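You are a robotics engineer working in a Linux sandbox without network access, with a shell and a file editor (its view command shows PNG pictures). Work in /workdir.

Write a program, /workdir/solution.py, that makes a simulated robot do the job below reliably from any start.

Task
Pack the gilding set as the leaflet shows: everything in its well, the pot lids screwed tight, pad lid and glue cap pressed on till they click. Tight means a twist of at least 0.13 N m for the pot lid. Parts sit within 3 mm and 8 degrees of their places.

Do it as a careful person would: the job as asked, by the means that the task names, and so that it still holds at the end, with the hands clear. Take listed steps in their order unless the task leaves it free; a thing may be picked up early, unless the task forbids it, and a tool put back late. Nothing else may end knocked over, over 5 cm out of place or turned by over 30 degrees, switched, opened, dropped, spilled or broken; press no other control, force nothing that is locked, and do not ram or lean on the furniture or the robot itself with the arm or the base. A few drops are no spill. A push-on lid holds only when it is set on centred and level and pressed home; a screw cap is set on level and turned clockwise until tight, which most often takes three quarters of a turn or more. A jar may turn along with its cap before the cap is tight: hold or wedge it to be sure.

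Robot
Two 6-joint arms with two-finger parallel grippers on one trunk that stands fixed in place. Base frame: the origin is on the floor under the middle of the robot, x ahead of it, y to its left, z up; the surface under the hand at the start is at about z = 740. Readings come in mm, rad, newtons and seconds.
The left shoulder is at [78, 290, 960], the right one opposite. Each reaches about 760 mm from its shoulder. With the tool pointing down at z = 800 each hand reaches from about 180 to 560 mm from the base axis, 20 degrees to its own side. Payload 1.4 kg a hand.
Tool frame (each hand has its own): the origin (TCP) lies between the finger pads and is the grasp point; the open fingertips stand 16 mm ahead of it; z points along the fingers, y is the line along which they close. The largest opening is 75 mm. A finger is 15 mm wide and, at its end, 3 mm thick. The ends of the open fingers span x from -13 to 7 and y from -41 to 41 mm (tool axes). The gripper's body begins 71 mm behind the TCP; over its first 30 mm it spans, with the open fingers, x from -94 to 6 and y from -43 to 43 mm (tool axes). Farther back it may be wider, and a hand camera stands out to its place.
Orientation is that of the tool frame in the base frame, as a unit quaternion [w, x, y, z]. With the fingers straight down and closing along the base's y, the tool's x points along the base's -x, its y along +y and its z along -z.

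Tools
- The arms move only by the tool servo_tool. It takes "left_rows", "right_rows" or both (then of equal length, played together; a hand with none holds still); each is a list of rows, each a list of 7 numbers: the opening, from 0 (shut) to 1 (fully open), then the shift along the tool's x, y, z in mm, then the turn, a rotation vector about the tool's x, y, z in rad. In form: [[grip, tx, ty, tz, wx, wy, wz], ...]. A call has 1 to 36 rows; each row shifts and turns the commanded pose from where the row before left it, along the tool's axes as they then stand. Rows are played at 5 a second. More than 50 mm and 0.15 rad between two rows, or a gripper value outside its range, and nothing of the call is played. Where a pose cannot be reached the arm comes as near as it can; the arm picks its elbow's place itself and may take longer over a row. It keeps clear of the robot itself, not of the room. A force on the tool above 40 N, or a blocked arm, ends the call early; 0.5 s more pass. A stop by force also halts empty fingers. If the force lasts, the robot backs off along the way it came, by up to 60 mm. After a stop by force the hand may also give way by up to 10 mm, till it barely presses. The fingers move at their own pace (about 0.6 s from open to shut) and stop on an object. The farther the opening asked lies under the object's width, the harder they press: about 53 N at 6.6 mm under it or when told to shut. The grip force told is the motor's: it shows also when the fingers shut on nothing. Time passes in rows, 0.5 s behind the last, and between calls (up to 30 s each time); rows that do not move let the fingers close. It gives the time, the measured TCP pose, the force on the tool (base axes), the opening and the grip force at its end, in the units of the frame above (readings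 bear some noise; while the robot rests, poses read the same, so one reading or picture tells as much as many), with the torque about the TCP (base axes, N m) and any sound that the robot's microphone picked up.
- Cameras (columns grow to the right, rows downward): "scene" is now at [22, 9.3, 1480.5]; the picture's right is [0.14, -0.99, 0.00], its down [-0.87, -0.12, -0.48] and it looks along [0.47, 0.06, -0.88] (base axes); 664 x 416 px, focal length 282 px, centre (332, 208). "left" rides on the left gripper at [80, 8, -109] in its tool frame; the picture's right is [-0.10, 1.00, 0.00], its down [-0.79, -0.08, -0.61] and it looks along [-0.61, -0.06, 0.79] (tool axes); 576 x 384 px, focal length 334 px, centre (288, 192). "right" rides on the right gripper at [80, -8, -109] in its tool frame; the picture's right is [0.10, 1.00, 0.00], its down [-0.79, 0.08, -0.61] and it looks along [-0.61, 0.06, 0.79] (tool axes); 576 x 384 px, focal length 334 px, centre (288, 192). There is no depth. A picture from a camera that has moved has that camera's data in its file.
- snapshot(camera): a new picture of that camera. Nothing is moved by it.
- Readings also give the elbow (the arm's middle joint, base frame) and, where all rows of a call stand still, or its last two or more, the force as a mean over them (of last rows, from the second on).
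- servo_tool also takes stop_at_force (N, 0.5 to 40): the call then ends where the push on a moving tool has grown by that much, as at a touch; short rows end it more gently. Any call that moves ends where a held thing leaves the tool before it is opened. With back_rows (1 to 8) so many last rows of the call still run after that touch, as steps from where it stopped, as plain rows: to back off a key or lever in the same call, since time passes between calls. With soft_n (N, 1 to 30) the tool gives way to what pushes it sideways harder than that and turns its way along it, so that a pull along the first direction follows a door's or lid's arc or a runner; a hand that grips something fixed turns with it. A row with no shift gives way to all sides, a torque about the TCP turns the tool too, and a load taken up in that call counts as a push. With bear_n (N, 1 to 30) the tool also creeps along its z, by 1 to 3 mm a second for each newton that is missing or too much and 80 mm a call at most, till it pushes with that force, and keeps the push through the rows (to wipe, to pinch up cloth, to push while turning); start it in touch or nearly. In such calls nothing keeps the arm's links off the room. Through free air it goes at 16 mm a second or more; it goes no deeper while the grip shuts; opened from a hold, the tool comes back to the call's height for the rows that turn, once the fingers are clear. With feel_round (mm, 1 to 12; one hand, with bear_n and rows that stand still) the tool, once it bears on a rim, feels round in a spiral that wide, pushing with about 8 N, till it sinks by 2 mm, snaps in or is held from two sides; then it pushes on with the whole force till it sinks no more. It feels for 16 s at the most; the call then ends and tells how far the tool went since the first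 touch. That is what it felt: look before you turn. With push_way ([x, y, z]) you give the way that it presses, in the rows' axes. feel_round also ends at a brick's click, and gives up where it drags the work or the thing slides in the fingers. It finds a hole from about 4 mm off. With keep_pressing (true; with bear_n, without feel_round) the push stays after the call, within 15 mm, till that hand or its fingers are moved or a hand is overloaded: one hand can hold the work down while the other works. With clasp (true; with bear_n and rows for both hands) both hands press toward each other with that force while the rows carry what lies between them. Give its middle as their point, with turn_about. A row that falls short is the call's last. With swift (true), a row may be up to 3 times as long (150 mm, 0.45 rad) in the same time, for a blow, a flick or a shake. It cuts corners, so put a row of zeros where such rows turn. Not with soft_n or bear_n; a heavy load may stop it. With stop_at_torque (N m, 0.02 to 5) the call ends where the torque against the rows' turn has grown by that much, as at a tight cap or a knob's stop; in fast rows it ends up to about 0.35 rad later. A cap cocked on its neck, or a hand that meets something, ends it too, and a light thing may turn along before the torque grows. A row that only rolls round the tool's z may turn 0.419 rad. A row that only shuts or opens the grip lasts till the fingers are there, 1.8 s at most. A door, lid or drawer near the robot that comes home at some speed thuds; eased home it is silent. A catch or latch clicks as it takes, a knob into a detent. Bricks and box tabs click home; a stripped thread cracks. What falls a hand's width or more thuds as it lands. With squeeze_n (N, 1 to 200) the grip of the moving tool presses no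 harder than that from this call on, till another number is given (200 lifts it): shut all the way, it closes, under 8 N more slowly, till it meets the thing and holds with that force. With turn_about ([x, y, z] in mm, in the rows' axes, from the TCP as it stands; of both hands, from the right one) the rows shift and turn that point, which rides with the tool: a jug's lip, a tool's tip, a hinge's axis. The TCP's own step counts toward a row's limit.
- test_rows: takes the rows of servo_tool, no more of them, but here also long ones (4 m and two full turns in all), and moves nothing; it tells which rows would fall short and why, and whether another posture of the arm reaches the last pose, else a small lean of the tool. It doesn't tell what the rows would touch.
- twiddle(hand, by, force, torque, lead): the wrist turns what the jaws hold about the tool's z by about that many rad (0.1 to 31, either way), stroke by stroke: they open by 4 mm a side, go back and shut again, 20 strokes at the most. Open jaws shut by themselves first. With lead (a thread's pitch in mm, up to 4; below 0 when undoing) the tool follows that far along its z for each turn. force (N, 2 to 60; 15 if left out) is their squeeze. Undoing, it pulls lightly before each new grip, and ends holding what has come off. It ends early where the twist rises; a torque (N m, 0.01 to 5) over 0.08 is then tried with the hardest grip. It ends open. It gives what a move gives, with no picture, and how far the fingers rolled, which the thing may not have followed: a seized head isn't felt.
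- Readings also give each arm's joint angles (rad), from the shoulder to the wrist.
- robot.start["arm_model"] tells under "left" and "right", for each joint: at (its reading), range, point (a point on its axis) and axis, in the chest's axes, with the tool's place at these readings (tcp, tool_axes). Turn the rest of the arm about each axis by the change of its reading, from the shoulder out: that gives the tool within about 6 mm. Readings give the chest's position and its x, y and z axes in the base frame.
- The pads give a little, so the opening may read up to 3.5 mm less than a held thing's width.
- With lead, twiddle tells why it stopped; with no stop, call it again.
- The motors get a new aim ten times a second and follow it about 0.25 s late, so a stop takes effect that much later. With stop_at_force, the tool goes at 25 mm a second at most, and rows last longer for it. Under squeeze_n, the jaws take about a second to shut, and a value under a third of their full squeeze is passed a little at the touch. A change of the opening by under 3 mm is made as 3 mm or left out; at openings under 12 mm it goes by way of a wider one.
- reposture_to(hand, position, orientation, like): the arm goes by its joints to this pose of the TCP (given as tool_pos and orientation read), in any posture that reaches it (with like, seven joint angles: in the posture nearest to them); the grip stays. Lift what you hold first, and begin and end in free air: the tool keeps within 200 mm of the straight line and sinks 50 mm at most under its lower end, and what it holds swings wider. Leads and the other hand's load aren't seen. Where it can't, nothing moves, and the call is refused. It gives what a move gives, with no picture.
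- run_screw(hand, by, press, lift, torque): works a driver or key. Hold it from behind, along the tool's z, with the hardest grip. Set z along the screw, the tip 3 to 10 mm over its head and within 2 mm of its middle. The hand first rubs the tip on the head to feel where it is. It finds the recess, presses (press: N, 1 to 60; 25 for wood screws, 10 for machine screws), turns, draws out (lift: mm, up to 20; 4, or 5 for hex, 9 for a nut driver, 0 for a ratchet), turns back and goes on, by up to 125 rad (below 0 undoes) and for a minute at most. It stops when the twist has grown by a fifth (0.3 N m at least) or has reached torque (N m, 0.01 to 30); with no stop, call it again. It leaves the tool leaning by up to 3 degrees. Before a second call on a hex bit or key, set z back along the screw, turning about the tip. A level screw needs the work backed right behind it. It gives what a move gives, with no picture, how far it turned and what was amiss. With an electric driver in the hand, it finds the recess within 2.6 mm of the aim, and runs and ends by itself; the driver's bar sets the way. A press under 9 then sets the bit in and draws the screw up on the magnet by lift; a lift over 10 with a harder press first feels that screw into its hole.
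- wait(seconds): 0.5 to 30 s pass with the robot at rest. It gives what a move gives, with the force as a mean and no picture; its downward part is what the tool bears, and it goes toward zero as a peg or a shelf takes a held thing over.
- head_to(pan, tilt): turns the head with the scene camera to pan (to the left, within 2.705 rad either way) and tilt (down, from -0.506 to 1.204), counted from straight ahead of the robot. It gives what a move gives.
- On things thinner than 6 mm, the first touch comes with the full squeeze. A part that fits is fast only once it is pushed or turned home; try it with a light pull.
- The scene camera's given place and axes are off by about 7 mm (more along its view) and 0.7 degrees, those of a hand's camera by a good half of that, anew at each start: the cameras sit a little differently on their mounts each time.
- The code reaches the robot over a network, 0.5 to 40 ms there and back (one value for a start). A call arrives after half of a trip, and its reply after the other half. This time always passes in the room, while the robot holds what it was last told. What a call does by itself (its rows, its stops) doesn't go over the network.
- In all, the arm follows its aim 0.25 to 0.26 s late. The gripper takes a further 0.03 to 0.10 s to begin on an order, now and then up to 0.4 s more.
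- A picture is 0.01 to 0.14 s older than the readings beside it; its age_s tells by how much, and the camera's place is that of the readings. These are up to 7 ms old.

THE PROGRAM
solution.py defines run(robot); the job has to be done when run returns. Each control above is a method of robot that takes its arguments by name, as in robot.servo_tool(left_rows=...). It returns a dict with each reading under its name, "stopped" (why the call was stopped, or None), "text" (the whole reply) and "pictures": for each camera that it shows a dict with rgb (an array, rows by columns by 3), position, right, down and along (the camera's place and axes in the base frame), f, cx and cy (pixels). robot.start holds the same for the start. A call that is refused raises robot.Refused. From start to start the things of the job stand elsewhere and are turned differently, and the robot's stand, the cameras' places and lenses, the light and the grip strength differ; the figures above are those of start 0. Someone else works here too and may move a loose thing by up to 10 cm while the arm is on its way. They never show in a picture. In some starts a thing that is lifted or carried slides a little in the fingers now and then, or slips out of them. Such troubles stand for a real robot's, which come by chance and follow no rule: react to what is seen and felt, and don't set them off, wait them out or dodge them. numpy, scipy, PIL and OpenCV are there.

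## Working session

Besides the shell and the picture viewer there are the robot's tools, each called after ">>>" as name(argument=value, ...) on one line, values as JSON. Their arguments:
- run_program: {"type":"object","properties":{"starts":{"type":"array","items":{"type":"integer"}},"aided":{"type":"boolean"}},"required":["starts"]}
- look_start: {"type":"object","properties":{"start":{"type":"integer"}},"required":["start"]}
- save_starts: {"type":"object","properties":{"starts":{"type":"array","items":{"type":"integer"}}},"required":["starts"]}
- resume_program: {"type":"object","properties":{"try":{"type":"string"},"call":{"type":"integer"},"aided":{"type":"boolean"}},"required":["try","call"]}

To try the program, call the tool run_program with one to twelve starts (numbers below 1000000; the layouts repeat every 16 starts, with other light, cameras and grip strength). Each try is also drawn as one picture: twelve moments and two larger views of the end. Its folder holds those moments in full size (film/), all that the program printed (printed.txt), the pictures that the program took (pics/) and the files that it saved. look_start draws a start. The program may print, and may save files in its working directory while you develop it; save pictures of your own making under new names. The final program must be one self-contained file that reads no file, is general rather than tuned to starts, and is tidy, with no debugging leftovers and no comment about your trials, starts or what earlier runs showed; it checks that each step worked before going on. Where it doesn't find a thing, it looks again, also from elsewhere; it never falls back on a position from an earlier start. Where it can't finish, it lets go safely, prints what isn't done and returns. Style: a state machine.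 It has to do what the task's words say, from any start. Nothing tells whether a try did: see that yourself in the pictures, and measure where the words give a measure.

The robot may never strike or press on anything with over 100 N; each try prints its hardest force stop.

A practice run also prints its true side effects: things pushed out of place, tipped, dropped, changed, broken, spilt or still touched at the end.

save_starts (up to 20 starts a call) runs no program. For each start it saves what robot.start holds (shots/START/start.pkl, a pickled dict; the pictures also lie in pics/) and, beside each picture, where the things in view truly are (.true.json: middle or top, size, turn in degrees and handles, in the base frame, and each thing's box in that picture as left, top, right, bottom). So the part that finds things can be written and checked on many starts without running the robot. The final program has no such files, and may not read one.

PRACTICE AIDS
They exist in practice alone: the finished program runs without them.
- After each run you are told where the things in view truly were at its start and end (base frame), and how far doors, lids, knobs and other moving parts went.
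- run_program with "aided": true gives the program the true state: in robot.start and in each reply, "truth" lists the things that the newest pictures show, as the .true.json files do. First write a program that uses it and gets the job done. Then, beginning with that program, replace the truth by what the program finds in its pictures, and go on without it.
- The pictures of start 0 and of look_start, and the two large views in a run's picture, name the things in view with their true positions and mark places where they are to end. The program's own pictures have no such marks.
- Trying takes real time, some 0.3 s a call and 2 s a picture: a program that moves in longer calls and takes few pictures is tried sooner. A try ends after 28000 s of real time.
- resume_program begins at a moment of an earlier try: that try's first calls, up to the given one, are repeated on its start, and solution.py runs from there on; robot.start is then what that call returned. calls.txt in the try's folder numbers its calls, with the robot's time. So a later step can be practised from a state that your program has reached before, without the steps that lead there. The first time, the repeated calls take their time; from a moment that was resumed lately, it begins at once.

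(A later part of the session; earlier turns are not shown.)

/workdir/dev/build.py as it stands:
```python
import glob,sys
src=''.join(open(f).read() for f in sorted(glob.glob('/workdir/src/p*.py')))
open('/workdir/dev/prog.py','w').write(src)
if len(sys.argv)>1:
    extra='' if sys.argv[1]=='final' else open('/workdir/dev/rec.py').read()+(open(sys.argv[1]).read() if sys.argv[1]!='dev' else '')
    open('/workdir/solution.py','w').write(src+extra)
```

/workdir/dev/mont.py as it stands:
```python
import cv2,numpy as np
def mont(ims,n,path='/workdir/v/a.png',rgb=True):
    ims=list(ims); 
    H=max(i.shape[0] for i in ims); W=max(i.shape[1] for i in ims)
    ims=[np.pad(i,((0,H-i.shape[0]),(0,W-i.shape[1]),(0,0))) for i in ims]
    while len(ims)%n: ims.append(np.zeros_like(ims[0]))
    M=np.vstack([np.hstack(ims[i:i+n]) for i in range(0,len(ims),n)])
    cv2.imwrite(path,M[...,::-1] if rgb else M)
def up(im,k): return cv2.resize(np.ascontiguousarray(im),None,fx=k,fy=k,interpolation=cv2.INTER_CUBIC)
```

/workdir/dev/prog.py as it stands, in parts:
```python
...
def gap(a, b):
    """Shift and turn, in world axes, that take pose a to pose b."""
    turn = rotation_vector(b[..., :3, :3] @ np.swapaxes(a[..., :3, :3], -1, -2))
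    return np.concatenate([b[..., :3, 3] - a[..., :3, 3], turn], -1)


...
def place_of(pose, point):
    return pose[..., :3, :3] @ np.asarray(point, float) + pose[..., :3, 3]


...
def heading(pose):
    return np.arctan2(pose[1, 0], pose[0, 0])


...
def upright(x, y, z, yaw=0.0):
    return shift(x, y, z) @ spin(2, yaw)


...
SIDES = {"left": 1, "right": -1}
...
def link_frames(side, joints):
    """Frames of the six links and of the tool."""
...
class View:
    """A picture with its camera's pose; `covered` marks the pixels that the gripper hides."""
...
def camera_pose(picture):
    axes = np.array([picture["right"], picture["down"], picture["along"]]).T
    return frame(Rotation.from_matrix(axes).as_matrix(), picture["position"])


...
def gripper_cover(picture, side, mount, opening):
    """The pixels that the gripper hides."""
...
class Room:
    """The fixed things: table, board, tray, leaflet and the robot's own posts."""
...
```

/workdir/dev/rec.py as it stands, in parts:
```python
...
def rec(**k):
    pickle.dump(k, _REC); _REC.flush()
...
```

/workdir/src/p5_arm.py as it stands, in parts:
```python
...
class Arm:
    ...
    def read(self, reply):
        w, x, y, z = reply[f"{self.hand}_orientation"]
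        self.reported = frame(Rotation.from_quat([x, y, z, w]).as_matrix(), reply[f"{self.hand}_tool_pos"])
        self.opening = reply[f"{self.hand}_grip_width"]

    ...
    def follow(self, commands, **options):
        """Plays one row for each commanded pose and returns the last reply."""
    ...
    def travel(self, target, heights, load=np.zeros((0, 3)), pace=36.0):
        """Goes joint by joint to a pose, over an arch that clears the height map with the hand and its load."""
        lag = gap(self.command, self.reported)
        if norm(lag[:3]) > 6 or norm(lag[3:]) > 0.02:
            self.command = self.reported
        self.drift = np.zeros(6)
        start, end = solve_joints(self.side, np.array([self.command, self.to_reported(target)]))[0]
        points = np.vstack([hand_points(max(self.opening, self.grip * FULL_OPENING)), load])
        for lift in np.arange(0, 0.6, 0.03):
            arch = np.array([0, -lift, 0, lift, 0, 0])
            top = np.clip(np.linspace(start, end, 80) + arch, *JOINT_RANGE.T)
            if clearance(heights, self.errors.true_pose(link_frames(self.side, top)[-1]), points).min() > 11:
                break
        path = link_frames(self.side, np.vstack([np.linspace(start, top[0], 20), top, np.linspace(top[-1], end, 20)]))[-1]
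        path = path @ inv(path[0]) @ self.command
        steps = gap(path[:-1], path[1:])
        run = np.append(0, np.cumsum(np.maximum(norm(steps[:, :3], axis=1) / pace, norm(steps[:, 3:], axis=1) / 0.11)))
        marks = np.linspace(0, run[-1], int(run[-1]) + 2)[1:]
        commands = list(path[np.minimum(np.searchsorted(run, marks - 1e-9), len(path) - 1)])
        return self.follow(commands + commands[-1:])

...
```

>>> run_program(starts=[0,3], aided=true)

```text
start 0: the program crashed; ended at 20 s after 19 calls; force stops 0; side effects: none; picture: runs/008_start0/film.png
truly, at the start (base frame, mm): magenta flake pot middle [598.0, 124.0, 766.0], turned -96.0 degrees; gold flake pot middle [398.0, 407.0, 766.0], turned 132.0 degrees; blue flake pot middle [422.0, 301.0, 766.0], turned -143.0 degrees; green flake pot middle [308.0, 442.0, 760.0], turned 102.0 degrees; set sponge middle [547.0, -198.0, 763.0], turned -128.0 degrees; set sponge middle [326.0, -236.0, 763.0], turned 66.0 degrees; felt glue pad middle [280.0, -93.0, 757.0], turned -145.0 degrees; new star stamp middle [402.0, -303.0, 772.0], turned 57.0 degrees; new heart stamp middle [474.0, -274.0, 772.0], turned -1.0 degrees; tacky glue dropper middle [320.0, -342.0, 770.0], turned -133.0 degrees; stubby dusting brush middle [362.0, -62.0, 782.0], turned -108.0 degrees; pot lid middle [332.0, 350.0, 756.0], turned -90.0 degrees; pot lid middle [356.0, 74.0, 756.0], turned 113.0 degrees; pot lid middle [357.0, 261.0, 756.0], turned -108.0 degrees; pot lid middle [507.0, 480.0, 745.0], turned -99.0 degrees; glue pad lid middle [447.0, -230.0, 757.0], turned -90.0 degrees
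truly, at the end (base frame, mm): gold flake pot middle [398.0, 407.0, 766.0], turned 132.0 degrees; blue flake pot middle [422.0, 301.0, 766.0], turned -143.0 degrees; green flake pot middle [308.0, 442.0, 760.0], turned 102.0 degrees; set sponge middle [547.0, -198.0, 763.0], turned -128.0 degrees; set sponge middle [326.0, -236.0, 763.0], turned 66.0 degrees; felt glue pad middle [280.0, -93.0, 757.0], turned -145.0 degrees; new star stamp middle [402.0, -303.0, 772.0], turned 57.0 degrees; new heart stamp middle [474.0, -274.0, 772.0], turned -1.0 degrees; tacky glue dropper middle [320.0, -342.0, 770.0], turned -133.0 degrees; stubby dusting brush middle [362.0, -62.0, 782.0], turned -108.0 degrees; pot lid middle [332.0, 350.0, 756.0], turned -90.0 degrees; pot lid middle [356.0, 74.0, 756.0], turned 113.0 degrees; pot lid middle [357.0, 261.0, 756.0], turned -108.0 degrees; glue pad lid middle [447.0, -230.0, 757.0], turned -90.0 degrees; dropper cap middle [441.0, -167.0, 759.0], turned -93.0 degrees; gilding set insert middle [482.0, 50.0, 759.0], turned -90.0 degrees
Traceback (most recent call last):
  File "solution.py", line 862, in run
    job.calibrate(arm)
    ~~~~~~~~~~~~~^^^^^
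  File "solution.py", line 801, in calibrate
    arm.travel(poses[order[-1]], heights + 15)
    ~~~~~~~~~~^^^^^^^^^^^^^^^^^^^^^^^^^^^^^^^^
  File "solution.py", line 718, in travel
    return self.follow(commands + commands[-1:])
           ~~~~~~~~~~~^^^^^^^^^^^^^^^^^^^^^^^^^^
  File "solution.py", line 674, in follow
    reply = self.robot.servo_tool(**{f"{self.hand}_rows": rows[first:first + 36]}, **options)
  File "solution.py", line 835, in call
    r = f(**k); s.n += 1; s.t = r.get("time_s", s.t)
Refused: row 7 steps farther than a row can; nothing moved

start 3: the program crashed; ended at 121 s after 76 calls; force stops 0; side effects: none; picture: runs/008_start3/film.png
truly, at the start (base frame, mm): magenta flake pot middle [277.0, 407.0, 761.0], turned 110.0 degrees; gold flake pot middle [407.0, 350.0, 766.0], turned -90.0 degrees; blue flake pot middle [562.0, 309.0, 766.0], turned -141.0 degrees; green flake pot middle [301.0, 84.0, 766.0], turned -127.0 degrees; set sponge middle [403.0, -343.0, 758.0], turned -167.0 degrees; set sponge middle [347.0, -215.0, 763.0], turned -90.0 degrees; felt glue pad middle [368.0, 120.0, 760.0], turned 108.0 degrees; new star stamp middle [356.0, -276.0, 772.0], turned -132.0 degrees; new heart stamp middle [473.0, -299.0, 772.0], turned 25.0 degrees; tacky glue dropper middle [619.0, -349.0, 752.0], turned 29.0 degrees; stubby dusting brush middle [290.0, -339.0, 771.0], turned 146.0 degrees; pot lid middle [332.0, 350.0, 756.0], turned -90.0 degrees; pot lid middle [473.0, 278.0, 756.0], turned -147.0 degrees; pot lid middle [383.0, 427.0, 754.0], turned -44.0 degrees; pot lid middle [568.0, 232.0, 756.0], turned 81.0 degrees; glue pad lid middle [454.0, -216.0, 757.0], turned -104.0 degrees
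truly, at the end (base frame, mm): magenta flake pot middle [277.0, 407.0, 761.0], turned 110.0 degrees; gold flake pot middle [407.0, 350.0, 766.0], turned -90.0 degrees; blue flake pot middle [562.0, 309.0, 766.0], turned -141.0 degrees; green flake pot middle [301.0, 84.0, 766.0], turned -127.0 degrees; set sponge middle [347.0, -215.0, 763.0], turned -90.0 degrees; felt glue pad middle [368.0, 120.0, 760.0], turned 108.0 degrees; pot lid middle [332.0, 350.0, 756.0], turned -90.0 degrees; pot lid middle [473.0, 278.0, 756.0], turned -147.0 degrees; pot lid middle [383.0, 427.0, 754.0], turned -44.0 degrees; pot lid middle [568.0, 232.0, 756.0], turned 81.0 degrees; glue pad lid middle [454.0, -216.0, 757.0], turned -104.0 degrees; dropper cap middle [295.0, -191.0, 759.0], turned -13.0 degrees; gilding set insert middle [482.0, 50.0, 759.0], turned -90.0 degrees; gilding set project board middle [447.0, 50.0, 748.0], turned -90.0 degrees; gilding set leaflet middle [734.0, 93.0, 873.0], turned -94.0 degrees
Traceback (most recent call last):
  File "solution.py", line 862, in run
    job.calibrate(arm)
    ~~~~~~~~~~~~~^^^^^
  File "solution.py", line 801, in calibrate
    arm.travel(poses[order[-1]], heights + 15)
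    ~~~~~~~~~~^^^^^^^^^^^^^^^^^^^^^^^^^^^^^^^^
  File "solution.py", line 718, in travel
    return self.follow(commands + commands[-1:])
           ~~~~~~~~~~~^^^^^^^^^^^^^^^^^^^^^^^^^^
  File "solution.py", line 674, in follow
    reply = self.robot.servo_tool(**{f"{self.hand}_rows": rows[first:first + 36]}, **options)
  File "solution.py", line 835, in call
    r = f(**k); s.n += 1; s.t = r.get("time_s", s.t)
Refused: row 7 steps farther than a row can; nothing moved
```

```bash
cd /workdir; python - <<'E'
p='/workdir/src/p5_arm.py'; s=open(p).read()
old=s[s.index("        path = link_frames(self.side, np.vstack("):s.index("        return self.follow(commands + commands[-1:])\n\n    def set_grip")]
new='''        joints = np.vstack([np.linspace(start, top[0], 20), top, np.linspace(top[-1], end, 20)])
        path = link_frames(self.side, joints)[-1]
        steps = gap(path[:-1], path[1:])
        run = np.append(0, np.cumsum(np.maximum(norm(steps[:, :3], axis=1) / pace, norm(steps[:, 3:], axis=1) / 0.13)))
        marks = np.linspace(0, run[-1], int(run[-1]) + 2)[1:]
        commands = link_frames(self.side, np.column_stack([np.interp(marks, run, angles) for angles in joints.T]))[-1]
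        commands = list(commands @ inv(path[0]) @ self.command)
'''
s=s.replace(old,new); open(p,'w').write(s)
E
python dev/build.py dev/x_survey.py; cat runs/008_start3/log.txt
```

```text
tray [487.95  48.45 768.  ] leaflet [647.95  48.04 740.  ] -1.5733841709728758
tray left 16 True 1.0 539 pred err [ 5.1  -0.77  0.66 -0.39 -0.95 -0.86] res [ 0.02  0.01 -0.   -0.   -0.   -0.25] 0.34
tray left 18 True 1.0 580 pred err [ 0.41  0.65  0.41 -0.    0.22 -0.32] res [ 0.06  0.13  0.05 -0.    0.03 -0.01] 0.34
tray left 21 True 1.0 383 pred err [ 0.2  -2.72  1.31 -0.26 -0.33 -0.11] res [-0.03 -0.12  0.04 -0.01 -0.02 -0.  ] 0.3
tray left 23 True 1.0 391 pred err [ 0.2  -0.17  0.33 -0.09 -0.   -0.03] res [ 0.04 -0.1   0.05 -0.04  0.01 -0.01] 0.18
tray left 26 True 1.0 483 pred err [ 0.8   0.56 -1.19  0.16 -0.08  0.22] res [ 0.33  0.18 -0.26 -0.   -0.05  0.15] 0.09
tray left 28 True 1.0 550 pred err [-0.09 -0.22 -0.36 -0.09  0.13  0.08] res [ 0.   -0.07 -0.14 -0.04  0.06  0.05] 0.05
tray left 30 True 1.0 620 pred err [-0.65 -1.14  0.16  0.03 -0.15 -0.1 ] res [-0.37 -0.49  0.18  0.05 -0.08 -0.07] 0.09
tray left 32 True 1.0 703 pred err [ 0.48  0.27 -0.04  0.02  0.03 -0.07] res [ 0.25  0.18 -0.02  0.    0.02 -0.04] 0.07
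tray left 34 True 1.01 423 pred err [ 0.39  0.79  0.11  0.02 -0.01  0.08] res [0.24 0.48 0.08 0.   0.   0.05] 0.08
tray right 63 True 1.0 572 pred err [ 4.79 -6.38 -0.99 -1.76  0.5  -0.35] res [ 0.02 -0.57  0.   -0.01  0.   -0.  ] 0.29
tray right 65 True 1.0 372 pred err [ 1.06  1.44  1.03 -0.1   0.04  0.15] res [ 0.08  0.13  0.07 -0.02 -0.    0.01] 0.3
tray right 67 True 1.0 375 pred err [ 0.8   0.78  0.05  0.   -0.14 -0.13] res [ 0.07  0.17 -0.01 -0.01 -0.01 -0.06] 0.34
tray right 69 True 1.0 543 pred err [ 0.31 -0.35 -0.57  0.04  0.07 -0.03] res [ 0.09 -0.04 -0.05  0.01  0.01 -0.03] 0.25
tray right 71 True 1.0 542 pred err [ 0.13  0.64 -1.13  0.1  -0.12 -0.17] res [-0.02  0.16 -0.24 -0.03 -0.03 -0.07] 0.09
tray right 73 True 1.0 624 pred err [-1.16  0.65 -0.1  -0.09 -0.09  0.12] res [-0.53  0.3  -0.03 -0.06 -0.05  0.05] 0.07
tray right 75 True 1.01 517 pred err [-0.3   0.04 -0.46 -0.01 -0.1  -0.04] res [-0.21  0.02 -0.35 -0.01 -0.07 -0.03] 0.08
```

>>> run_program(starts=[0,1,2,3,4,5,6,7], aided=true)

```text
start 0: the program ran to its end; ended at 157 s after 95 calls; force stops 0; side effects: none; picture: runs/009_start0/film.png
truly, at the start (base frame, mm): magenta flake pot middle [598.0, 124.0, 766.0], turned -96.0 degrees; gold flake pot middle [398.0, 407.0, 766.0], turned 132.0 degrees; blue flake pot middle [422.0, 301.0, 766.0], turned -143.0 degrees; green flake pot middle [308.0, 442.0, 760.0], turned 102.0 degrees; set sponge middle [547.0, -198.0, 763.0], turned -128.0 degrees; set sponge middle [326.0, -236.0, 763.0], turned 66.0 degrees; felt glue pad middle [280.0, -93.0, 757.0], turned -145.0 degrees; new star stamp middle [402.0, -303.0, 772.0], turned 57.0 degrees; new heart stamp middle [474.0, -274.0, 772.0], turned -1.0 degrees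; tacky glue dropper middle [320.0, -342.0, 770.0], turned -133.0 degrees; stubby dusting brush middle [362.0, -62.0, 782.0], turned -108.0 degrees; pot lid middle [332.0, 350.0, 756.0], turned -90.0 degrees; pot lid middle [356.0, 74.0, 756.0], turned 113.0 degrees; pot lid middle [357.0, 261.0, 756.0], turned -108.0 degrees; pot lid middle [507.0, 480.0, 745.0], turned -99.0 degrees; glue pad lid middle [447.0, -230.0, 757.0], turned -90.0 degrees
truly, at the end (base frame, mm): magenta flake pot middle [598.0, 124.0, 766.0], turned -96.0 degrees; gold flake pot middle [398.0, 407.0, 766.0], turned 132.0 degrees; blue flake pot middle [422.0, 301.0, 766.0], turned -143.0 degrees; green flake pot middle [308.0, 442.0, 760.0], turned 102.0 degrees; set sponge middle [547.0, -198.0, 763.0], turned -128.0 degrees; set sponge middle [326.0, -236.0, 763.0], turned 66.0 degrees; felt glue pad middle [280.0, -93.0, 757.0], turned -145.0 degrees; new star stamp middle [402.0, -303.0, 772.0], turned 57.0 degrees; new heart stamp middle [474.0, -274.0, 772.0], turned -1.0 degrees; tacky glue dropper middle [320.0, -342.0, 770.0], turned -133.0 degrees; stubby dusting brush middle [362.0, -62.0, 782.0], turned -108.0 degrees; pot lid middle [332.0, 350.0, 756.0], turned -90.0 degrees; pot lid middle [356.0, 74.0, 756.0], turned 113.0 degrees; pot lid middle [357.0, 261.0, 756.0], turned -108.0 degrees; pot lid middle [507.0, 480.0, 745.0], turned -99.0 degrees; glue pad lid middle [447.0, -230.0, 757.0], turned -90.0 degrees

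start 1: the program ran to its end; ended at 169 s after 96 calls; force stops 0; side effects: none; picture: runs/009_start1/film.png
truly, at the start (base frame, mm): gold flake pot middle [400.0, 312.0, 766.0], turned -46.0 degrees; blue flake pot middle [464.0, 336.0, 766.0], turned 80.0 degrees; green flake pot middle [376.0, 233.0, 766.0], turned 38.0 degrees; set sponge middle [332.0, -163.0, 763.0], turned -32.0 degrees; set sponge middle [347.0, -265.0, 763.0], turned -90.0 degrees; felt glue pad middle [488.0, -411.0, 749.0], turned -69.0 degrees; new star stamp middle [412.0, -279.0, 772.0], turned -48.0 degrees; new heart stamp middle [515.0, -347.0, 772.0], turned 77.0 degrees; tacky glue dropper middle [643.0, -278.0, 752.0], turned 92.0 degrees; stubby dusting brush middle [632.0, -402.0, 754.0], turned 56.0 degrees; pot lid middle [332.0, 300.0, 756.0], turned -90.0 degrees; pot lid middle [365.0, 110.0, 756.0], turned -123.0 degrees; pot lid middle [287.0, 106.0, 755.0], turned -66.0 degrees; pot lid middle [552.0, 358.0, 756.0], turned 117.0 degrees; dropper cap middle [618.0, -67.0, 748.0], turned 4.0 degrees; gilding set project board middle [447.0, 0.0, 748.0], turned -90.0 degrees
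truly, at the end (base frame, mm): magenta flake pot middle [569.0, 249.0, 766.0], turned -127.0 degrees; gold flake pot middle [400.0, 312.0, 766.0], turned -46.0 degrees; blue flake pot middle [464.0, 336.0, 766.0], turned 80.0 degrees; green flake pot middle [376.0, 233.0, 766.0], turned 38.0 degrees; set sponge middle [332.0, -163.0, 763.0], turned -32.0 degrees; set sponge middle [347.0, -265.0, 763.0], turned -90.0 degrees; felt glue pad middle [488.0, -411.0, 749.0], turned -69.0 degrees; new star stamp middle [412.0, -279.0, 772.0], turned -48.0 degrees; new heart stamp middle [515.0, -347.0, 772.0], turned 77.0 degrees; tacky glue dropper middle [643.0, -278.0, 752.0], turned 92.0 degrees; stubby dusting brush middle [632.0, -402.0, 754.0], turned 56.0 degrees; pot lid middle [332.0, 300.0, 756.0], turned -90.0 degrees; pot lid middle [365.0, 110.0, 756.0], turned -123.0 degrees; pot lid middle [287.0, 106.0, 755.0], turned -66.0 degrees; pot lid middle [552.0, 358.0, 756.0], turned 117.0 degrees; dropper cap middle [618.0, -67.0, 748.0], turned 4.0 degrees

start 2: the program ran to its end; ended at 160 s after 95 calls; force stops 0; side effects: none; picture: runs/009_start2/film.png
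truly, at the start (base frame, mm): magenta flake pot middle [267.0, 374.0, 755.0], turned -11.0 degrees; gold flake pot middle [426.0, 411.0, 766.0], turned -52.0 degrees; blue flake pot middle [626.0, 421.0, 755.0], turned 94.0 degrees; green flake pot middle [335.0, 179.0, 766.0], turned 8.0 degrees; set sponge middle [264.0, -271.0, 752.0], turned 170.0 degrees; set sponge middle [335.0, -238.0, 763.0], turned 8.0 degrees; felt glue pad middle [631.0, -215.0, 749.0], turned 125.0 degrees; new star stamp middle [394.0, -252.0, 772.0], turned 150.0 degrees; new heart stamp middle [466.0, -240.0, 772.0], turned 59.0 degrees; tacky glue dropper middle [615.0, -22.0, 770.0], turned 146.0 degrees; stubby dusting brush middle [460.0, -326.0, 771.0], turned -121.0 degrees; pot lid middle [345.0, 394.0, 756.0], turned -167.0 degrees; pot lid middle [599.0, 216.0, 756.0], turned 157.0 degrees; pot lid middle [419.0, 309.0, 756.0], turned -69.0 degrees; pot lid middle [410.0, 496.0, 745.0], turned -111.0 degrees; glue pad lid middle [464.0, -170.0, 757.0], turned 158.0 degrees
truly, at the end (base frame, mm): magenta flake pot middle [267.0, 374.0, 755.0], turned -11.0 degrees; gold flake pot middle [426.0, 411.0, 766.0], turned -52.0 degrees; blue flake pot middle [626.0, 421.0, 755.0], turned 94.0 degrees; green flake pot middle [335.0, 179.0, 766.0], turned 8.0 degrees; set sponge middle [264.0, -271.0, 752.0], turned 170.0 degrees; set sponge middle [335.0, -238.0, 763.0], turned 8.0 degrees; felt glue pad middle [631.0, -215.0, 749.0], turned 125.0 degrees; new star stamp middle [394.0, -252.0, 772.0], turned 150.0 degrees; new heart stamp middle [466.0, -240.0, 772.0], turned 59.0 degrees; tacky glue dropper middle [615.0, -22.0, 770.0], turned 146.0 degrees; stubby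 dusting brush middle [460.0, -326.0, 771.0], turned -121.0 degrees; pot lid middle [345.0, 394.0, 756.0], turned -167.0 degrees; pot lid middle [599.0, 216.0, 756.0], turned 157.0 degrees; pot lid middle [419.0, 309.0, 756.0], turned -69.0 degrees; pot lid middle [410.0, 496.0, 745.0], turned -111.0 degrees; glue pad lid middle [464.0, -170.0, 757.0], turned 158.0 degrees

start 3: the program ran to its end; ended at 144 s after 95 calls; force stops 0; side effects: none; picture: runs/009_start3/film.png
truly, at the start (base frame, mm): magenta flake pot middle [277.0, 407.0, 761.0], turned 110.0 degrees; gold flake pot middle [407.0, 350.0, 766.0], turned -90.0 degrees; blue flake pot middle [562.0, 309.0, 766.0], turned -141.0 degrees; green flake pot middle [301.0, 84.0, 766.0], turned -127.0 degrees; set sponge middle [403.0, -343.0, 758.0], turned -167.0 degrees; set sponge middle [347.0, -215.0, 763.0], turned -90.0 degrees; felt glue pad middle [368.0, 120.0, 760.0], turned 108.0 degrees; new star stamp middle [356.0, -276.0, 772.0], turned -132.0 degrees; new heart stamp middle [473.0, -299.0, 772.0], turned 25.0 degrees; tacky glue dropper middle [619.0, -349.0, 752.0], turned 29.0 degrees; stubby dusting brush middle [290.0, -339.0, 771.0], turned 146.0 degrees; pot lid middle [332.0, 350.0, 756.0], turned -90.0 degrees; pot lid middle [473.0, 278.0, 756.0], turned -147.0 degrees; pot lid middle [383.0, 427.0, 754.0], turned -44.0 degrees; pot lid middle [568.0, 232.0, 756.0], turned 81.0 degrees; glue pad lid middle [454.0, -216.0, 757.0], turned -104.0 degrees
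truly, at the end (base frame, mm): magenta flake pot middle [277.0, 407.0, 761.0], turned 110.0 degrees; gold flake pot middle [407.0, 350.0, 766.0], turned -90.0 degrees; blue flake pot middle [562.0, 309.0, 766.0], turned -141.0 degrees; green flake pot middle [301.0, 84.0, 766.0], turned -127.0 degrees; set sponge middle [403.0, -343.0, 758.0], turned -167.0 degrees; set sponge middle [347.0, -215.0, 763.0], turned -90.0 degrees; felt glue pad middle [368.0, 120.0, 760.0], turned 108.0 degrees; new star stamp middle [356.0, -276.0, 772.0], turned -132.0 degrees; new heart stamp middle [473.0, -299.0, 772.0], turned 25.0 degrees; tacky glue dropper middle [619.0, -349.0, 752.0], turned 29.0 degrees; stubby dusting brush middle [290.0, -339.0, 771.0], turned 146.0 degrees; pot lid middle [332.0, 350.0, 756.0], turned -90.0 degrees; pot lid middle [473.0, 278.0, 756.0], turned -147.0 degrees; pot lid middle [383.0, 427.0, 754.0], turned -44.0 degrees; pot lid middle [568.0, 232.0, 756.0], turned 81.0 degrees; glue pad lid middle [454.0, -216.0, 757.0], turned -104.0 degrees

start 4: the program ran to its end; ended at 161 s after 99 calls; force stops 0; side effects: none; picture: runs/009_start4/film.png
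truly, at the start (base frame, mm): magenta flake pot middle [244.0, 346.0, 766.0], turned -84.0 degrees; gold flake pot middle [357.0, 400.0, 766.0], turned -90.0 degrees; blue flake pot middle [419.0, 450.0, 766.0], turned 32.0 degrees; green flake pot middle [212.0, 166.0, 758.0], turned 164.0 degrees; set sponge middle [523.0, -94.0, 763.0], turned -73.0 degrees; set sponge middle [297.0, -165.0, 763.0], turned -90.0 degrees; felt glue pad middle [308.0, 137.0, 760.0], turned 164.0 degrees; new star stamp middle [312.0, -255.0, 772.0], turned -21.0 degrees; new heart stamp middle [431.0, -213.0, 772.0], turned -17.0 degrees; tacky glue dropper middle [584.0, -216.0, 770.0], turned 162.0 degrees; stubby dusting brush middle [443.0, -316.0, 771.0], turned 112.0 degrees; pot lid middle [282.0, 400.0, 756.0], turned -90.0 degrees; pot lid middle [269.0, 259.0, 756.0], turned 101.0 degrees; pot lid middle [682.0, 405.0, 745.0], turned 159.0 degrees; pot lid middle [314.0, 485.0, 752.0], turned -39.0 degrees; glue pad lid middle [454.0, -161.0, 757.0], turned 77.0 degrees
truly, at the end (base frame, mm): magenta flake pot middle [244.0, 346.0, 766.0], turned -84.0 degrees; gold flake pot middle [357.0, 400.0, 766.0], turned -90.0 degrees; blue flake pot middle [419.0, 450.0, 766.0], turned 32.0 degrees; green flake pot middle [212.0, 166.0, 758.0], turned 164.0 degrees; set sponge middle [523.0, -94.0, 763.0], turned -73.0 degrees; set sponge middle [297.0, -165.0, 763.0], turned -90.0 degrees; felt glue pad middle [308.0, 137.0, 760.0], turned 164.0 degrees; new star stamp middle [312.0, -255.0, 772.0], turned -21.0 degrees; new heart stamp middle [431.0, -213.0, 772.0], turned -17.0 degrees; tacky glue dropper middle [584.0, -216.0, 770.0], turned 162.0 degrees; stubby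 dusting brush middle [443.0, -316.0, 771.0], turned 112.0 degrees; pot lid middle [282.0, 400.0, 756.0], turned -90.0 degrees; pot lid middle [269.0, 259.0, 756.0], turned 101.0 degrees; pot lid middle [682.0, 405.0, 745.0], turned 159.0 degrees; pot lid middle [314.0, 485.0, 752.0], turned -39.0 degrees; glue pad lid middle [454.0, -161.0, 757.0], turned 77.0 degrees

start 5: the program ran to its end; ended at 130 s after 95 calls; force stops 0; side effects: none; picture: runs/009_start5/film.png
truly, at the start (base frame, mm): magenta flake pot middle [329.0, 452.0, 762.0], turned 41.0 degrees; gold flake pot middle [457.0, 400.0, 766.0], turned -90.0 degrees; blue flake pot middle [650.0, 389.0, 766.0], turned 150.0 degrees; green flake pot middle [362.0, 241.0, 766.0], turned -120.0 degrees; set sponge middle [650.0, -64.0, 763.0], turned 20.0 degrees; set sponge middle [397.0, -165.0, 763.0], turned -90.0 degrees; felt glue pad middle [687.0, -159.0, 749.0], turned -17.0 degrees; new star stamp middle [420.0, -222.0, 772.0], turned -63.0 degrees; new heart stamp middle [555.0, -168.0, 772.0], turned -86.0 degrees; tacky glue dropper middle [639.0, 118.0, 781.0], turned 106.0 degrees; stubby dusting brush middle [368.0, -296.0, 771.0], turned 78.0 degrees; pot lid middle [448.0, 456.0, 756.0], turned 148.0 degrees; pot lid middle [337.0, 88.0, 755.0], turned -49.0 degrees; pot lid middle [328.0, 170.0, 752.0], turned 2.0 degrees; pot lid middle [537.0, 461.0, 756.0], turned -118.0 degrees; glue pad lid middle [505.0, -214.0, 757.0], turned 101.0 degrees
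truly, at the end (base frame, mm): magenta flake pot middle [329.0, 452.0, 762.0], turned 41.0 degrees; gold flake pot middle [457.0, 400.0, 766.0], turned -90.0 degrees; blue flake pot middle [650.0, 389.0, 766.0], turned 150.0 degrees; green flake pot middle [362.0, 241.0, 766.0], turned -120.0 degrees; set sponge middle [650.0, -64.0, 763.0], turned 20.0 degrees; set sponge middle [397.0, -165.0, 763.0], turned -90.0 degrees; felt glue pad middle [687.0, -159.0, 749.0], turned -17.0 degrees; new star stamp middle [420.0, -222.0, 772.0], turned -63.0 degrees; new heart stamp middle [555.0, -168.0, 772.0], turned -86.0 degrees; tacky glue dropper middle [639.0, 118.0, 781.0], turned 106.0 degrees; stubby dusting brush middle [368.0, -296.0, 771.0], turned 78.0 degrees; pot lid middle [448.0, 456.0, 756.0], turned 148.0 degrees; pot lid middle [337.0, 88.0, 755.0], turned -49.0 degrees; pot lid middle [328.0, 170.0, 752.0], turned 2.0 degrees; pot lid middle [537.0, 461.0, 756.0], turned -118.0 degrees; glue pad lid middle [505.0, -214.0, 757.0], turned 101.0 degrees

start 6: the program ran to its end; ended at 163 s after 97 calls; force stops 0; side effects: none; picture: runs/009_start6/film.png
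truly, at the start (base frame, mm): magenta flake pot middle [222.0, 298.0, 760.0], turned -176.0 degrees; gold flake pot middle [359.0, 441.0, 766.0], turned -70.0 degrees; blue flake pot middle [456.0, 490.0, 761.0], turned 145.0 degrees; green flake pot middle [297.0, 102.0, 766.0], turned 175.0 degrees; set sponge middle [280.0, -322.0, 752.0], turned 118.0 degrees; set sponge middle [337.0, -176.0, 763.0], turned -114.0 degrees; felt glue pad middle [534.0, -101.0, 760.0], turned 86.0 degrees; new star stamp middle [329.0, -247.0, 772.0], turned 109.0 degrees; new heart stamp middle [447.0, -255.0, 772.0], turned -58.0 degrees; tacky glue dropper middle [535.0, 159.0, 781.0], turned -77.0 degrees; stubby dusting brush middle [467.0, -332.0, 771.0], turned -116.0 degrees; pot lid middle [282.0, 400.0, 756.0], turned -90.0 degrees; pot lid middle [418.0, 372.0, 756.0], turned -161.0 degrees; pot lid middle [222.0, 389.0, 745.0], turned -97.0 degrees; pot lid middle [556.0, 325.0, 755.0], turned 43.0 degrees; dropper cap middle [399.0, -292.0, 748.0], turned -35.0 degrees
truly, at the end (base frame, mm): magenta flake pot middle [222.0, 298.0, 760.0], turned -176.0 degrees; gold flake pot middle [359.0, 441.0, 766.0], turned -70.0 degrees; blue flake pot middle [456.0, 490.0, 761.0], turned 145.0 degrees; green flake pot middle [297.0, 102.0, 766.0], turned 175.0 degrees; set sponge middle [280.0, -322.0, 752.0], turned 118.0 degrees; set sponge middle [337.0, -176.0, 763.0], turned -114.0 degrees; felt glue pad middle [534.0, -101.0, 760.0], turned 86.0 degrees; new star stamp middle [329.0, -247.0, 772.0], turned 109.0 degrees; new heart stamp middle [447.0, -255.0, 772.0], turned -58.0 degrees; tacky glue dropper middle [535.0, 159.0, 781.0], turned -77.0 degrees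; stubby dusting brush middle [467.0, -332.0, 771.0], turned -116.0 degrees; pot lid middle [282.0, 400.0, 756.0], turned -90.0 degrees; pot lid middle [418.0, 372.0, 756.0], turned -161.0 degrees; pot lid middle [222.0, 389.0, 745.0], turned -97.0 degrees; pot lid middle [556.0, 325.0, 755.0], turned 43.0 degrees; glue pad lid middle [457.0, -192.0, 757.0], turned -123.0 degrees

start 7: the program ran to its end; ended at 139 s after 96 calls; force stops 0; side effects: none; picture: runs/009_start7/film.png
truly, at the start (base frame, mm): magenta flake pot middle [456.0, 492.0, 760.0], turned -80.0 degrees; gold flake pot middle [457.0, 400.0, 766.0], turned -90.0 degrees; blue flake pot middle [687.0, 440.0, 755.0], turned -150.0 degrees; set sponge middle [529.0, -319.0, 752.0], turned -145.0 degrees; set sponge middle [397.0, -165.0, 763.0], turned -90.0 degrees; felt glue pad middle [357.0, 0.0, 760.0], turned -7.0 degrees; new star stamp middle [426.0, -253.0, 772.0], turned 148.0 degrees; new heart stamp middle [497.0, -235.0, 772.0], turned -90.0 degrees; tacky glue dropper middle [675.0, -109.0, 770.0], turned 177.0 degrees; stubby dusting brush middle [439.0, -81.0, 782.0], turned -1.0 degrees; pot lid middle [395.0, 419.0, 756.0], turned 108.0 degrees; pot lid middle [331.0, 92.0, 752.0], turned 129.0 degrees; pot lid middle [648.0, 194.0, 756.0], turned -73.0 degrees; pot lid middle [358.0, 211.0, 756.0], turned -129.0 degrees; glue pad lid middle [547.0, -185.0, 757.0], turned -3.0 degrees; gilding set project board middle [497.0, 100.0, 748.0], turned -90.0 degrees
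truly, at the end (base frame, mm): magenta flake pot middle [456.0, 492.0, 760.0], turned -80.0 degrees; gold flake pot middle [457.0, 400.0, 766.0], turned -90.0 degrees; blue flake pot middle [687.0, 440.0, 755.0], turned -150.0 degrees; green flake pot middle [599.0, 388.0, 766.0], turned 53.0 degrees; set sponge middle [529.0, -319.0, 752.0], turned -145.0 degrees; set sponge middle [397.0, -165.0, 763.0], turned -90.0 degrees; felt glue pad middle [357.0, 0.0, 760.0], turned -7.0 degrees; new star stamp middle [426.0, -253.0, 772.0], turned 148.0 degrees; new heart stamp middle [497.0, -235.0, 772.0], turned -90.0 degrees; tacky glue dropper middle [675.0, -109.0, 770.0], turned 177.0 degrees; stubby dusting brush middle [439.0, -81.0, 782.0], turned -1.0 degrees; pot lid middle [395.0, 419.0, 756.0], turned 108.0 degrees; pot lid middle [331.0, 92.0, 752.0], turned 129.0 degrees; pot lid middle [648.0, 194.0, 756.0], turned -73.0 degrees; pot lid middle [358.0, 211.0, 756.0], turned -129.0 degrees
```

```bash
cd /workdir/dev; cat > data.py <<'E'
import pickle,cv2,numpy as np,json,glob
import prog
from prog import *
np.set_printoptions(precision=2,suppress=True,linewidth=200)
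def load(run):
    R=[]; f=open(f'/workdir/runs/{run}/rec.pkl','rb')
    while True:
        try: R.append(pickle.load(f))
        except Exception: break
    return R
class Run:
    def __init__(s,run):
        s.run=run; s.R=load(run); s.pics={r['n']:r for r in s.R if r['kind']=='pic'}; s.views={r['n']:r for r in s.R if r['kind']=='view'}
        rm=[r for r in s.R if r['kind']=='room']
        if rm: s.rm=rm[0]; s.room=Room(s.rm['tray'],s.rm['leaflet'])
    def picture(s,n):
        r=s.pics[n]; return dict(r['meta'],rgb=cv2.imread(f"/workdir/runs/{s.run}/pics/{n:03d}_{r['cam']}.png")[...,::-1].copy())
    def view(s,n):
        p=s.picture(n)
        if s.pics[n]['cam']=='scene': v=View(p,s.rm['scene_error']@camera_pose(p),s.rm['scene_balance'])
        else:
            r=s.views[n]; v=View(p,r['pose'],r['balance'],gripper_cover(p,SIDES[r['hand']],r['mount'],r['opening']))
        v.n=n; return v
    def survey(s): return [n for r in s.R if r['kind']=='survey' for n in r['n']]
    def truth(s):
        T={}
        for tr in [s.rm.get('start_truth') or []]+[r['truth'] or [] for r in s.pics.values()]:
            for t in tr: T[t['name'],tuple(t['centre'])]=t
        c=[t for t in T.values() if 'insert' in t['name']]
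        if c: c=np.array(c[0]['centre'][:2])
        else: c=np.round((s.room.tray[:2,3]-[32,0])/50)*50+[32,0]
        W=s.room.tray@inv(upright(*c,768,-np.pi/2))
        return [dict(t,world=place_of(W,t['centre']),wyaw=np.radians(t['yaw'])+heading(W)) for t in T.values() if 'gilding' not in t['name']]
E
python - <<'E'
from data import *
from mont import *
r=Run('009_start5'); S=r.survey(); print(S)
mont([cv2.resize(r.picture(n)['rgb'][::-1,::-1],None,fx=.75,fy=.75,interpolation=cv2.INTER_AREA) for n in S],4)
print(len(r.truth()))
E
grep -h -c False ../runs/009*/log.txt; grep -h "STOP" ../runs/009*/log.txt | cut -c1-250| head; grep -h leaflet ../runs/009*/log.txt
```

```text
[35, 37, 39, 41, 43, 45, 47, 80, 82, 84, 86, 88, 90, 92]
0
0
0
0
0
0
1
0
tray [494.18  63.14 768.  ] leaflet [676.65  62.29 740.  ] -1.3845726521227661
tray [484.03   0.89 768.  ] leaflet [644.03   2.06 740.  ] -1.5634895582606843
tray [483.43 108.33 768.  ] leaflet [672.28  94.69 740.  ] -1.6344570527044209
tray [487.94  48.43 768.  ] leaflet [635.19  92.19 740.  ] -1.5282630375030364
tray [428.79 104.16 768.  ] leaflet [625.71 140.12 740.  ] -1.4545107930967156
tray [523.13 106.85 768.  ] leaflet [732.43 138.64 740.  ] -1.647946518356541
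tray [432.81 108.7  768.  ] leaflet [611.9 138.4 740. ] -1.6128064249917535
tray [544.09 103.98 768.  ] leaflet [704.09 104.   740.  ] -1.5706282338568331[ WARN:0@0.370] global loadsave.cpp:275 findDecoder imread_('/workdir/runs/009_start5/pics/037_left.png'): can't open/read file: check file path/integrity
Traceback (most recent call last):
  File "<stdin>", line 4, in <module>
  File "/workdir/dev/data.py", line 17, in picture
    r=s.pics[n]; return dict(r['meta'],rgb=cv2.imread(f"/workdir/runs/{s.run}/pics/{n:03d}_{r['cam']}.png")[...,::-1].copy())
                                           ~~~~~~~~~~~~~~~~~~~~~~~~~~~~~~~~~~~~~~~~~~~~~~~~~~~~~~~~~~~~~~~~^^^^^^^^^^
TypeError: 'NoneType' object is not subscriptable
```

View /workdir/v/a.png

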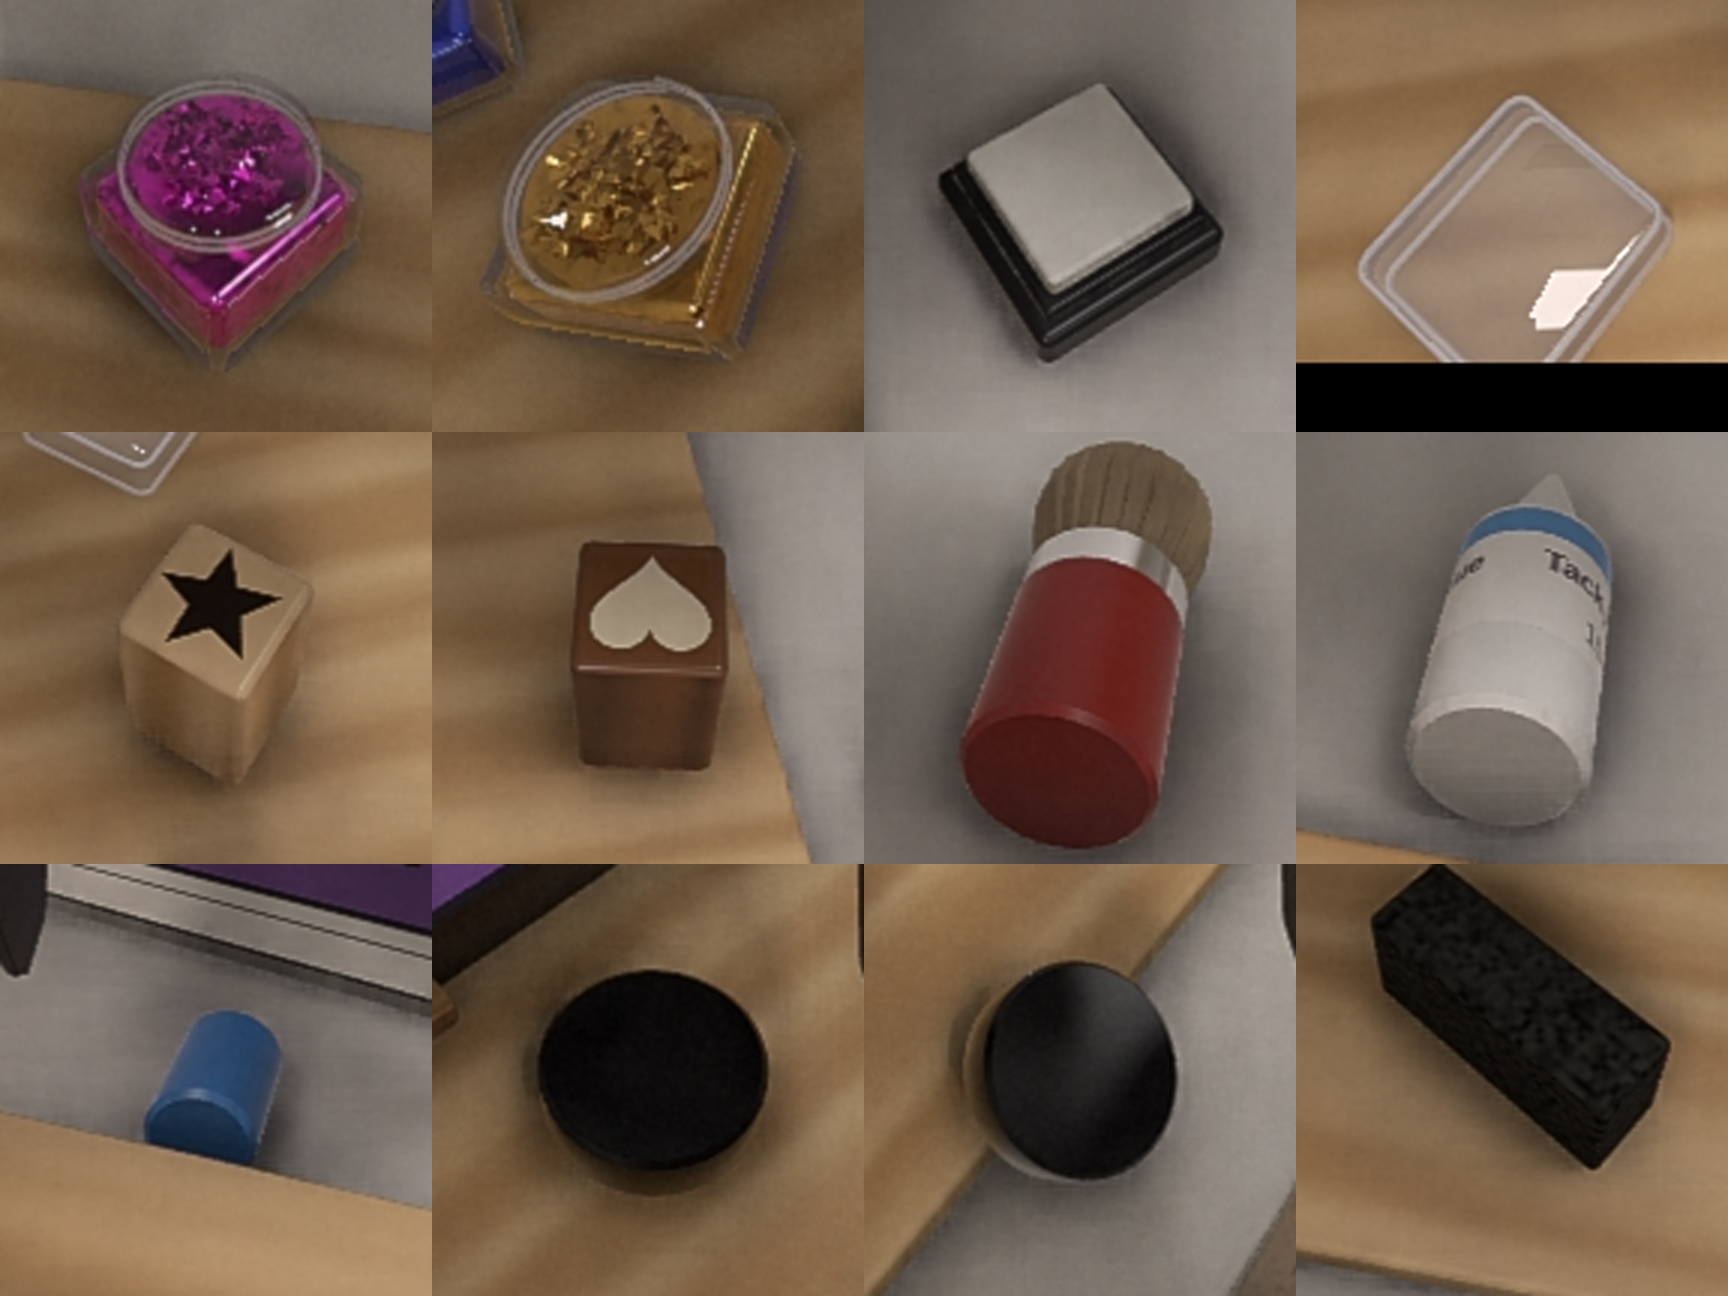

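```bash
cd /workdir; ls runs/009_start5/pics | grep png | tr '\n' ' '; echo; grep snapshot runs/009_start5/calls.txt | cut -d' ' -f1 | tr '\n' ' '; cat runs/009_start6/log.txt | cut -c1-150; ls runs/006_start1/pics | grep -c png
```

```text
000_left.png 000_right.png 000_scene.png 003_scene.png 004_scene.png 009_left.png 012_left.png 015_left.png 017_left.png 020_left.png 022_left.png 025_left.png 027_left.png 030_left.png 033_left.png 035_left.png 038_left.png 041_left.png 044_left.png 046_left.png 049_left.png 051_left.png 054_left.png 056_left.png 063_right.png 066_right.png 070_right.png 072_right.png 074_right.png 076_right.png 079_right.png 081_right.png 083_right.png 085_right.png 088_right.png 090_right.png 094_right.png 096_right.png 098_right.png 101_right.png 103_right.png 105_right.png 108_right.png 111_scene.png 
3 4 8 11 14 16 18 20 22 24 26 28 30 32 35 37 39 41 43 45 47 53 56 59 61 63 65 67 69 71 73 75 77 80 82 84 86 88 90 92 95 tray [432.81 108.7  768.  ] leaflet [611.9 138.4 740. ] -1.6128064249917535
tray left 16 True 1.0 626 pred err [-2.11  7.68  0.65  0.31 -1.26  3.68] res [-0.02 -0.9  -0.    0.   -0.    0.02] 0.19
tray left 18 True 1.0 590 pred err [ 1.79  1.19  0.58 -0.49 -0.02 -0.12] res [ 0.08  0.1   0.03 -0.01  0.01 -0.01] 0.28
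tray left 21 True 1.0 420 pred err [-0.48 -2.26  1.21 -0.34 -0.01 -0.18] res [-0.02 -0.08  0.05 -0.   -0.01 -0.07] 0.21
tray left 23 True 1.0 559 pred err [-0.65 -1.6  -1.11 -0.02 -0.27  0.11] res [-0.03 -0.37 -0.19  0.02 -0.04  0.06] 0.24
tray left 25 True 1.0 514 pred err [ 0.89 -1.38 -0.02  0.19 -0.08 -0.16] res [ 0.29 -0.25 -0.04  0.08 -0.03 -0.07] 0.14
tray left 27 True 1.0 384 pred err [ 0.05  0.57 -0.01 -0.17 -0.41 -0.09] res [-0.11  0.24 -0.06 -0.05 -0.16 -0.04] 0.06
tray left 30 True 1.0 545 pred err [ 0.62 -0.1  -0.54  0.14 -0.01  0.17] res [ 0.34 -0.13 -0.2   0.03 -0.02  0.12] 0.06
tray left 32 True 1.0 397 pred err [-0.41 -0.48  0.06  0.17  0.01 -0.  ] res [-0.23 -0.33  0.08  0.11 -0.01  0.  ] 0.12
tray left 34 True 1.0 620 pred err [-0.18  0.34 -0.16 -0.04  0.02 -0.1 ] res [-0.1   0.21 -0.09 -0.03  0.   -0.08] 0.05
tray right 63 True 1.0 677 pred err [-6.48 15.8   0.98  3.05 -3.09 -1.96] res [ 0.12 -0.41 -0.09 -0.06 -0.1   0.28] 0.26
tray right 65 True 1.01 444 pred err [-5.81 -0.49 -0.46  0.06 -0.39  0.39] res [-0.33 -0.04  0.04 -0.01 -0.01 -0.01] 0.22
tray right 67 True 1.01 599 pred err [ 1.65 -2.14 -0.05  0.15  0.08  0.05] res [ 0.65 -0.73 -0.    0.04  0.06  0.04] 0.19
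tray right 69 True 1.0 383 pred err [0.19 2.9  2.43 0.13 0.15 0.09] res [ 0.03  1.01  0.38 -0.06  0.04  0.09] 0.21
tray right 71 True 1.0 616 pred err [ 3.24  0.62 -1.89 -0.08  0.17 -0.24] res [ 1.05  0.43 -0.35  0.03 -0.02 -0.07] 0.1
tray right 73 True 1.0 673 pred err [-0.38  3.92  0.37  0.12  0.07 -0.04] res [-0.19  1.86  0.38 -0.01 -0.   -0.05] 0.05
tray right 75 True 1.0 566 pred err [-0.87  0.24  0.04 -0.04 -0.05  0.17] res [-0.34  0.19  0.01 -0.02 -0.04  0.11] 0.05
tray right 77 False 0.15 81 pred err [ 0. -0.  0. -0. -0. -0.] res [ 0. -0.  0. -0. -0. -0.] 0.05
tray right 79 True 1.0 596 pred err [-0.31  0.91  0.42 -0.02 -0.04 -0.08] res [-0.23  0.62  0.32 -0.02 -0.02 -0.07] 0.06
69
```

```bash
cd /workdir/dev; python - <<'E'
s=open('data.py').read()
s=s.replace('''cv2.imread(f"/workdir/runs/{s.run}/pics/{n:03d}_{r['cam']}.png")''','''cv2.imread(s.files[n])''')
s=s.replace('''        rm=[r for''','''        import os
        fs=sorted((f for f in glob.glob(f'/workdir/runs/{run}/pics/*.png') if not os.path.basename(f).startswith('000_')),key=lambda f:int(os.path.basename(f).split('_')[0])); s.files=dict(zip(sorted(s.pics),fs[len(fs)-len(s.pics):]))
        rm=[r for''')
open('data.py','w').write(s)
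E
python - <<'E'
from data import *
from mont import *
r=Run('009_start5'); S=r.survey(); print(S)
r6=Run('009_start6')
mont([cv2.resize(p['rgb'][::-1,::-1],None,fx=.75,fy=.75,interpolation=cv2.INTER_AREA) for p in [r.picture(n) for n in S]+[r6.picture(77),r6.picture(61)]],4)
print(len(r.truth()), r6.views[77]['mount'])
E
```

```text
[35, 37, 39, 41, 43, 45, 47, 80, 82, 84, 86, 88, 90, 92]
17 [[   0.1    -0.79   -0.61   78.54]
 [   1.      0.07    0.06   -8.57]
 [  -0.     -0.61    0.79 -105.13]
 [   0.      0.      0.      1.  ]]
```

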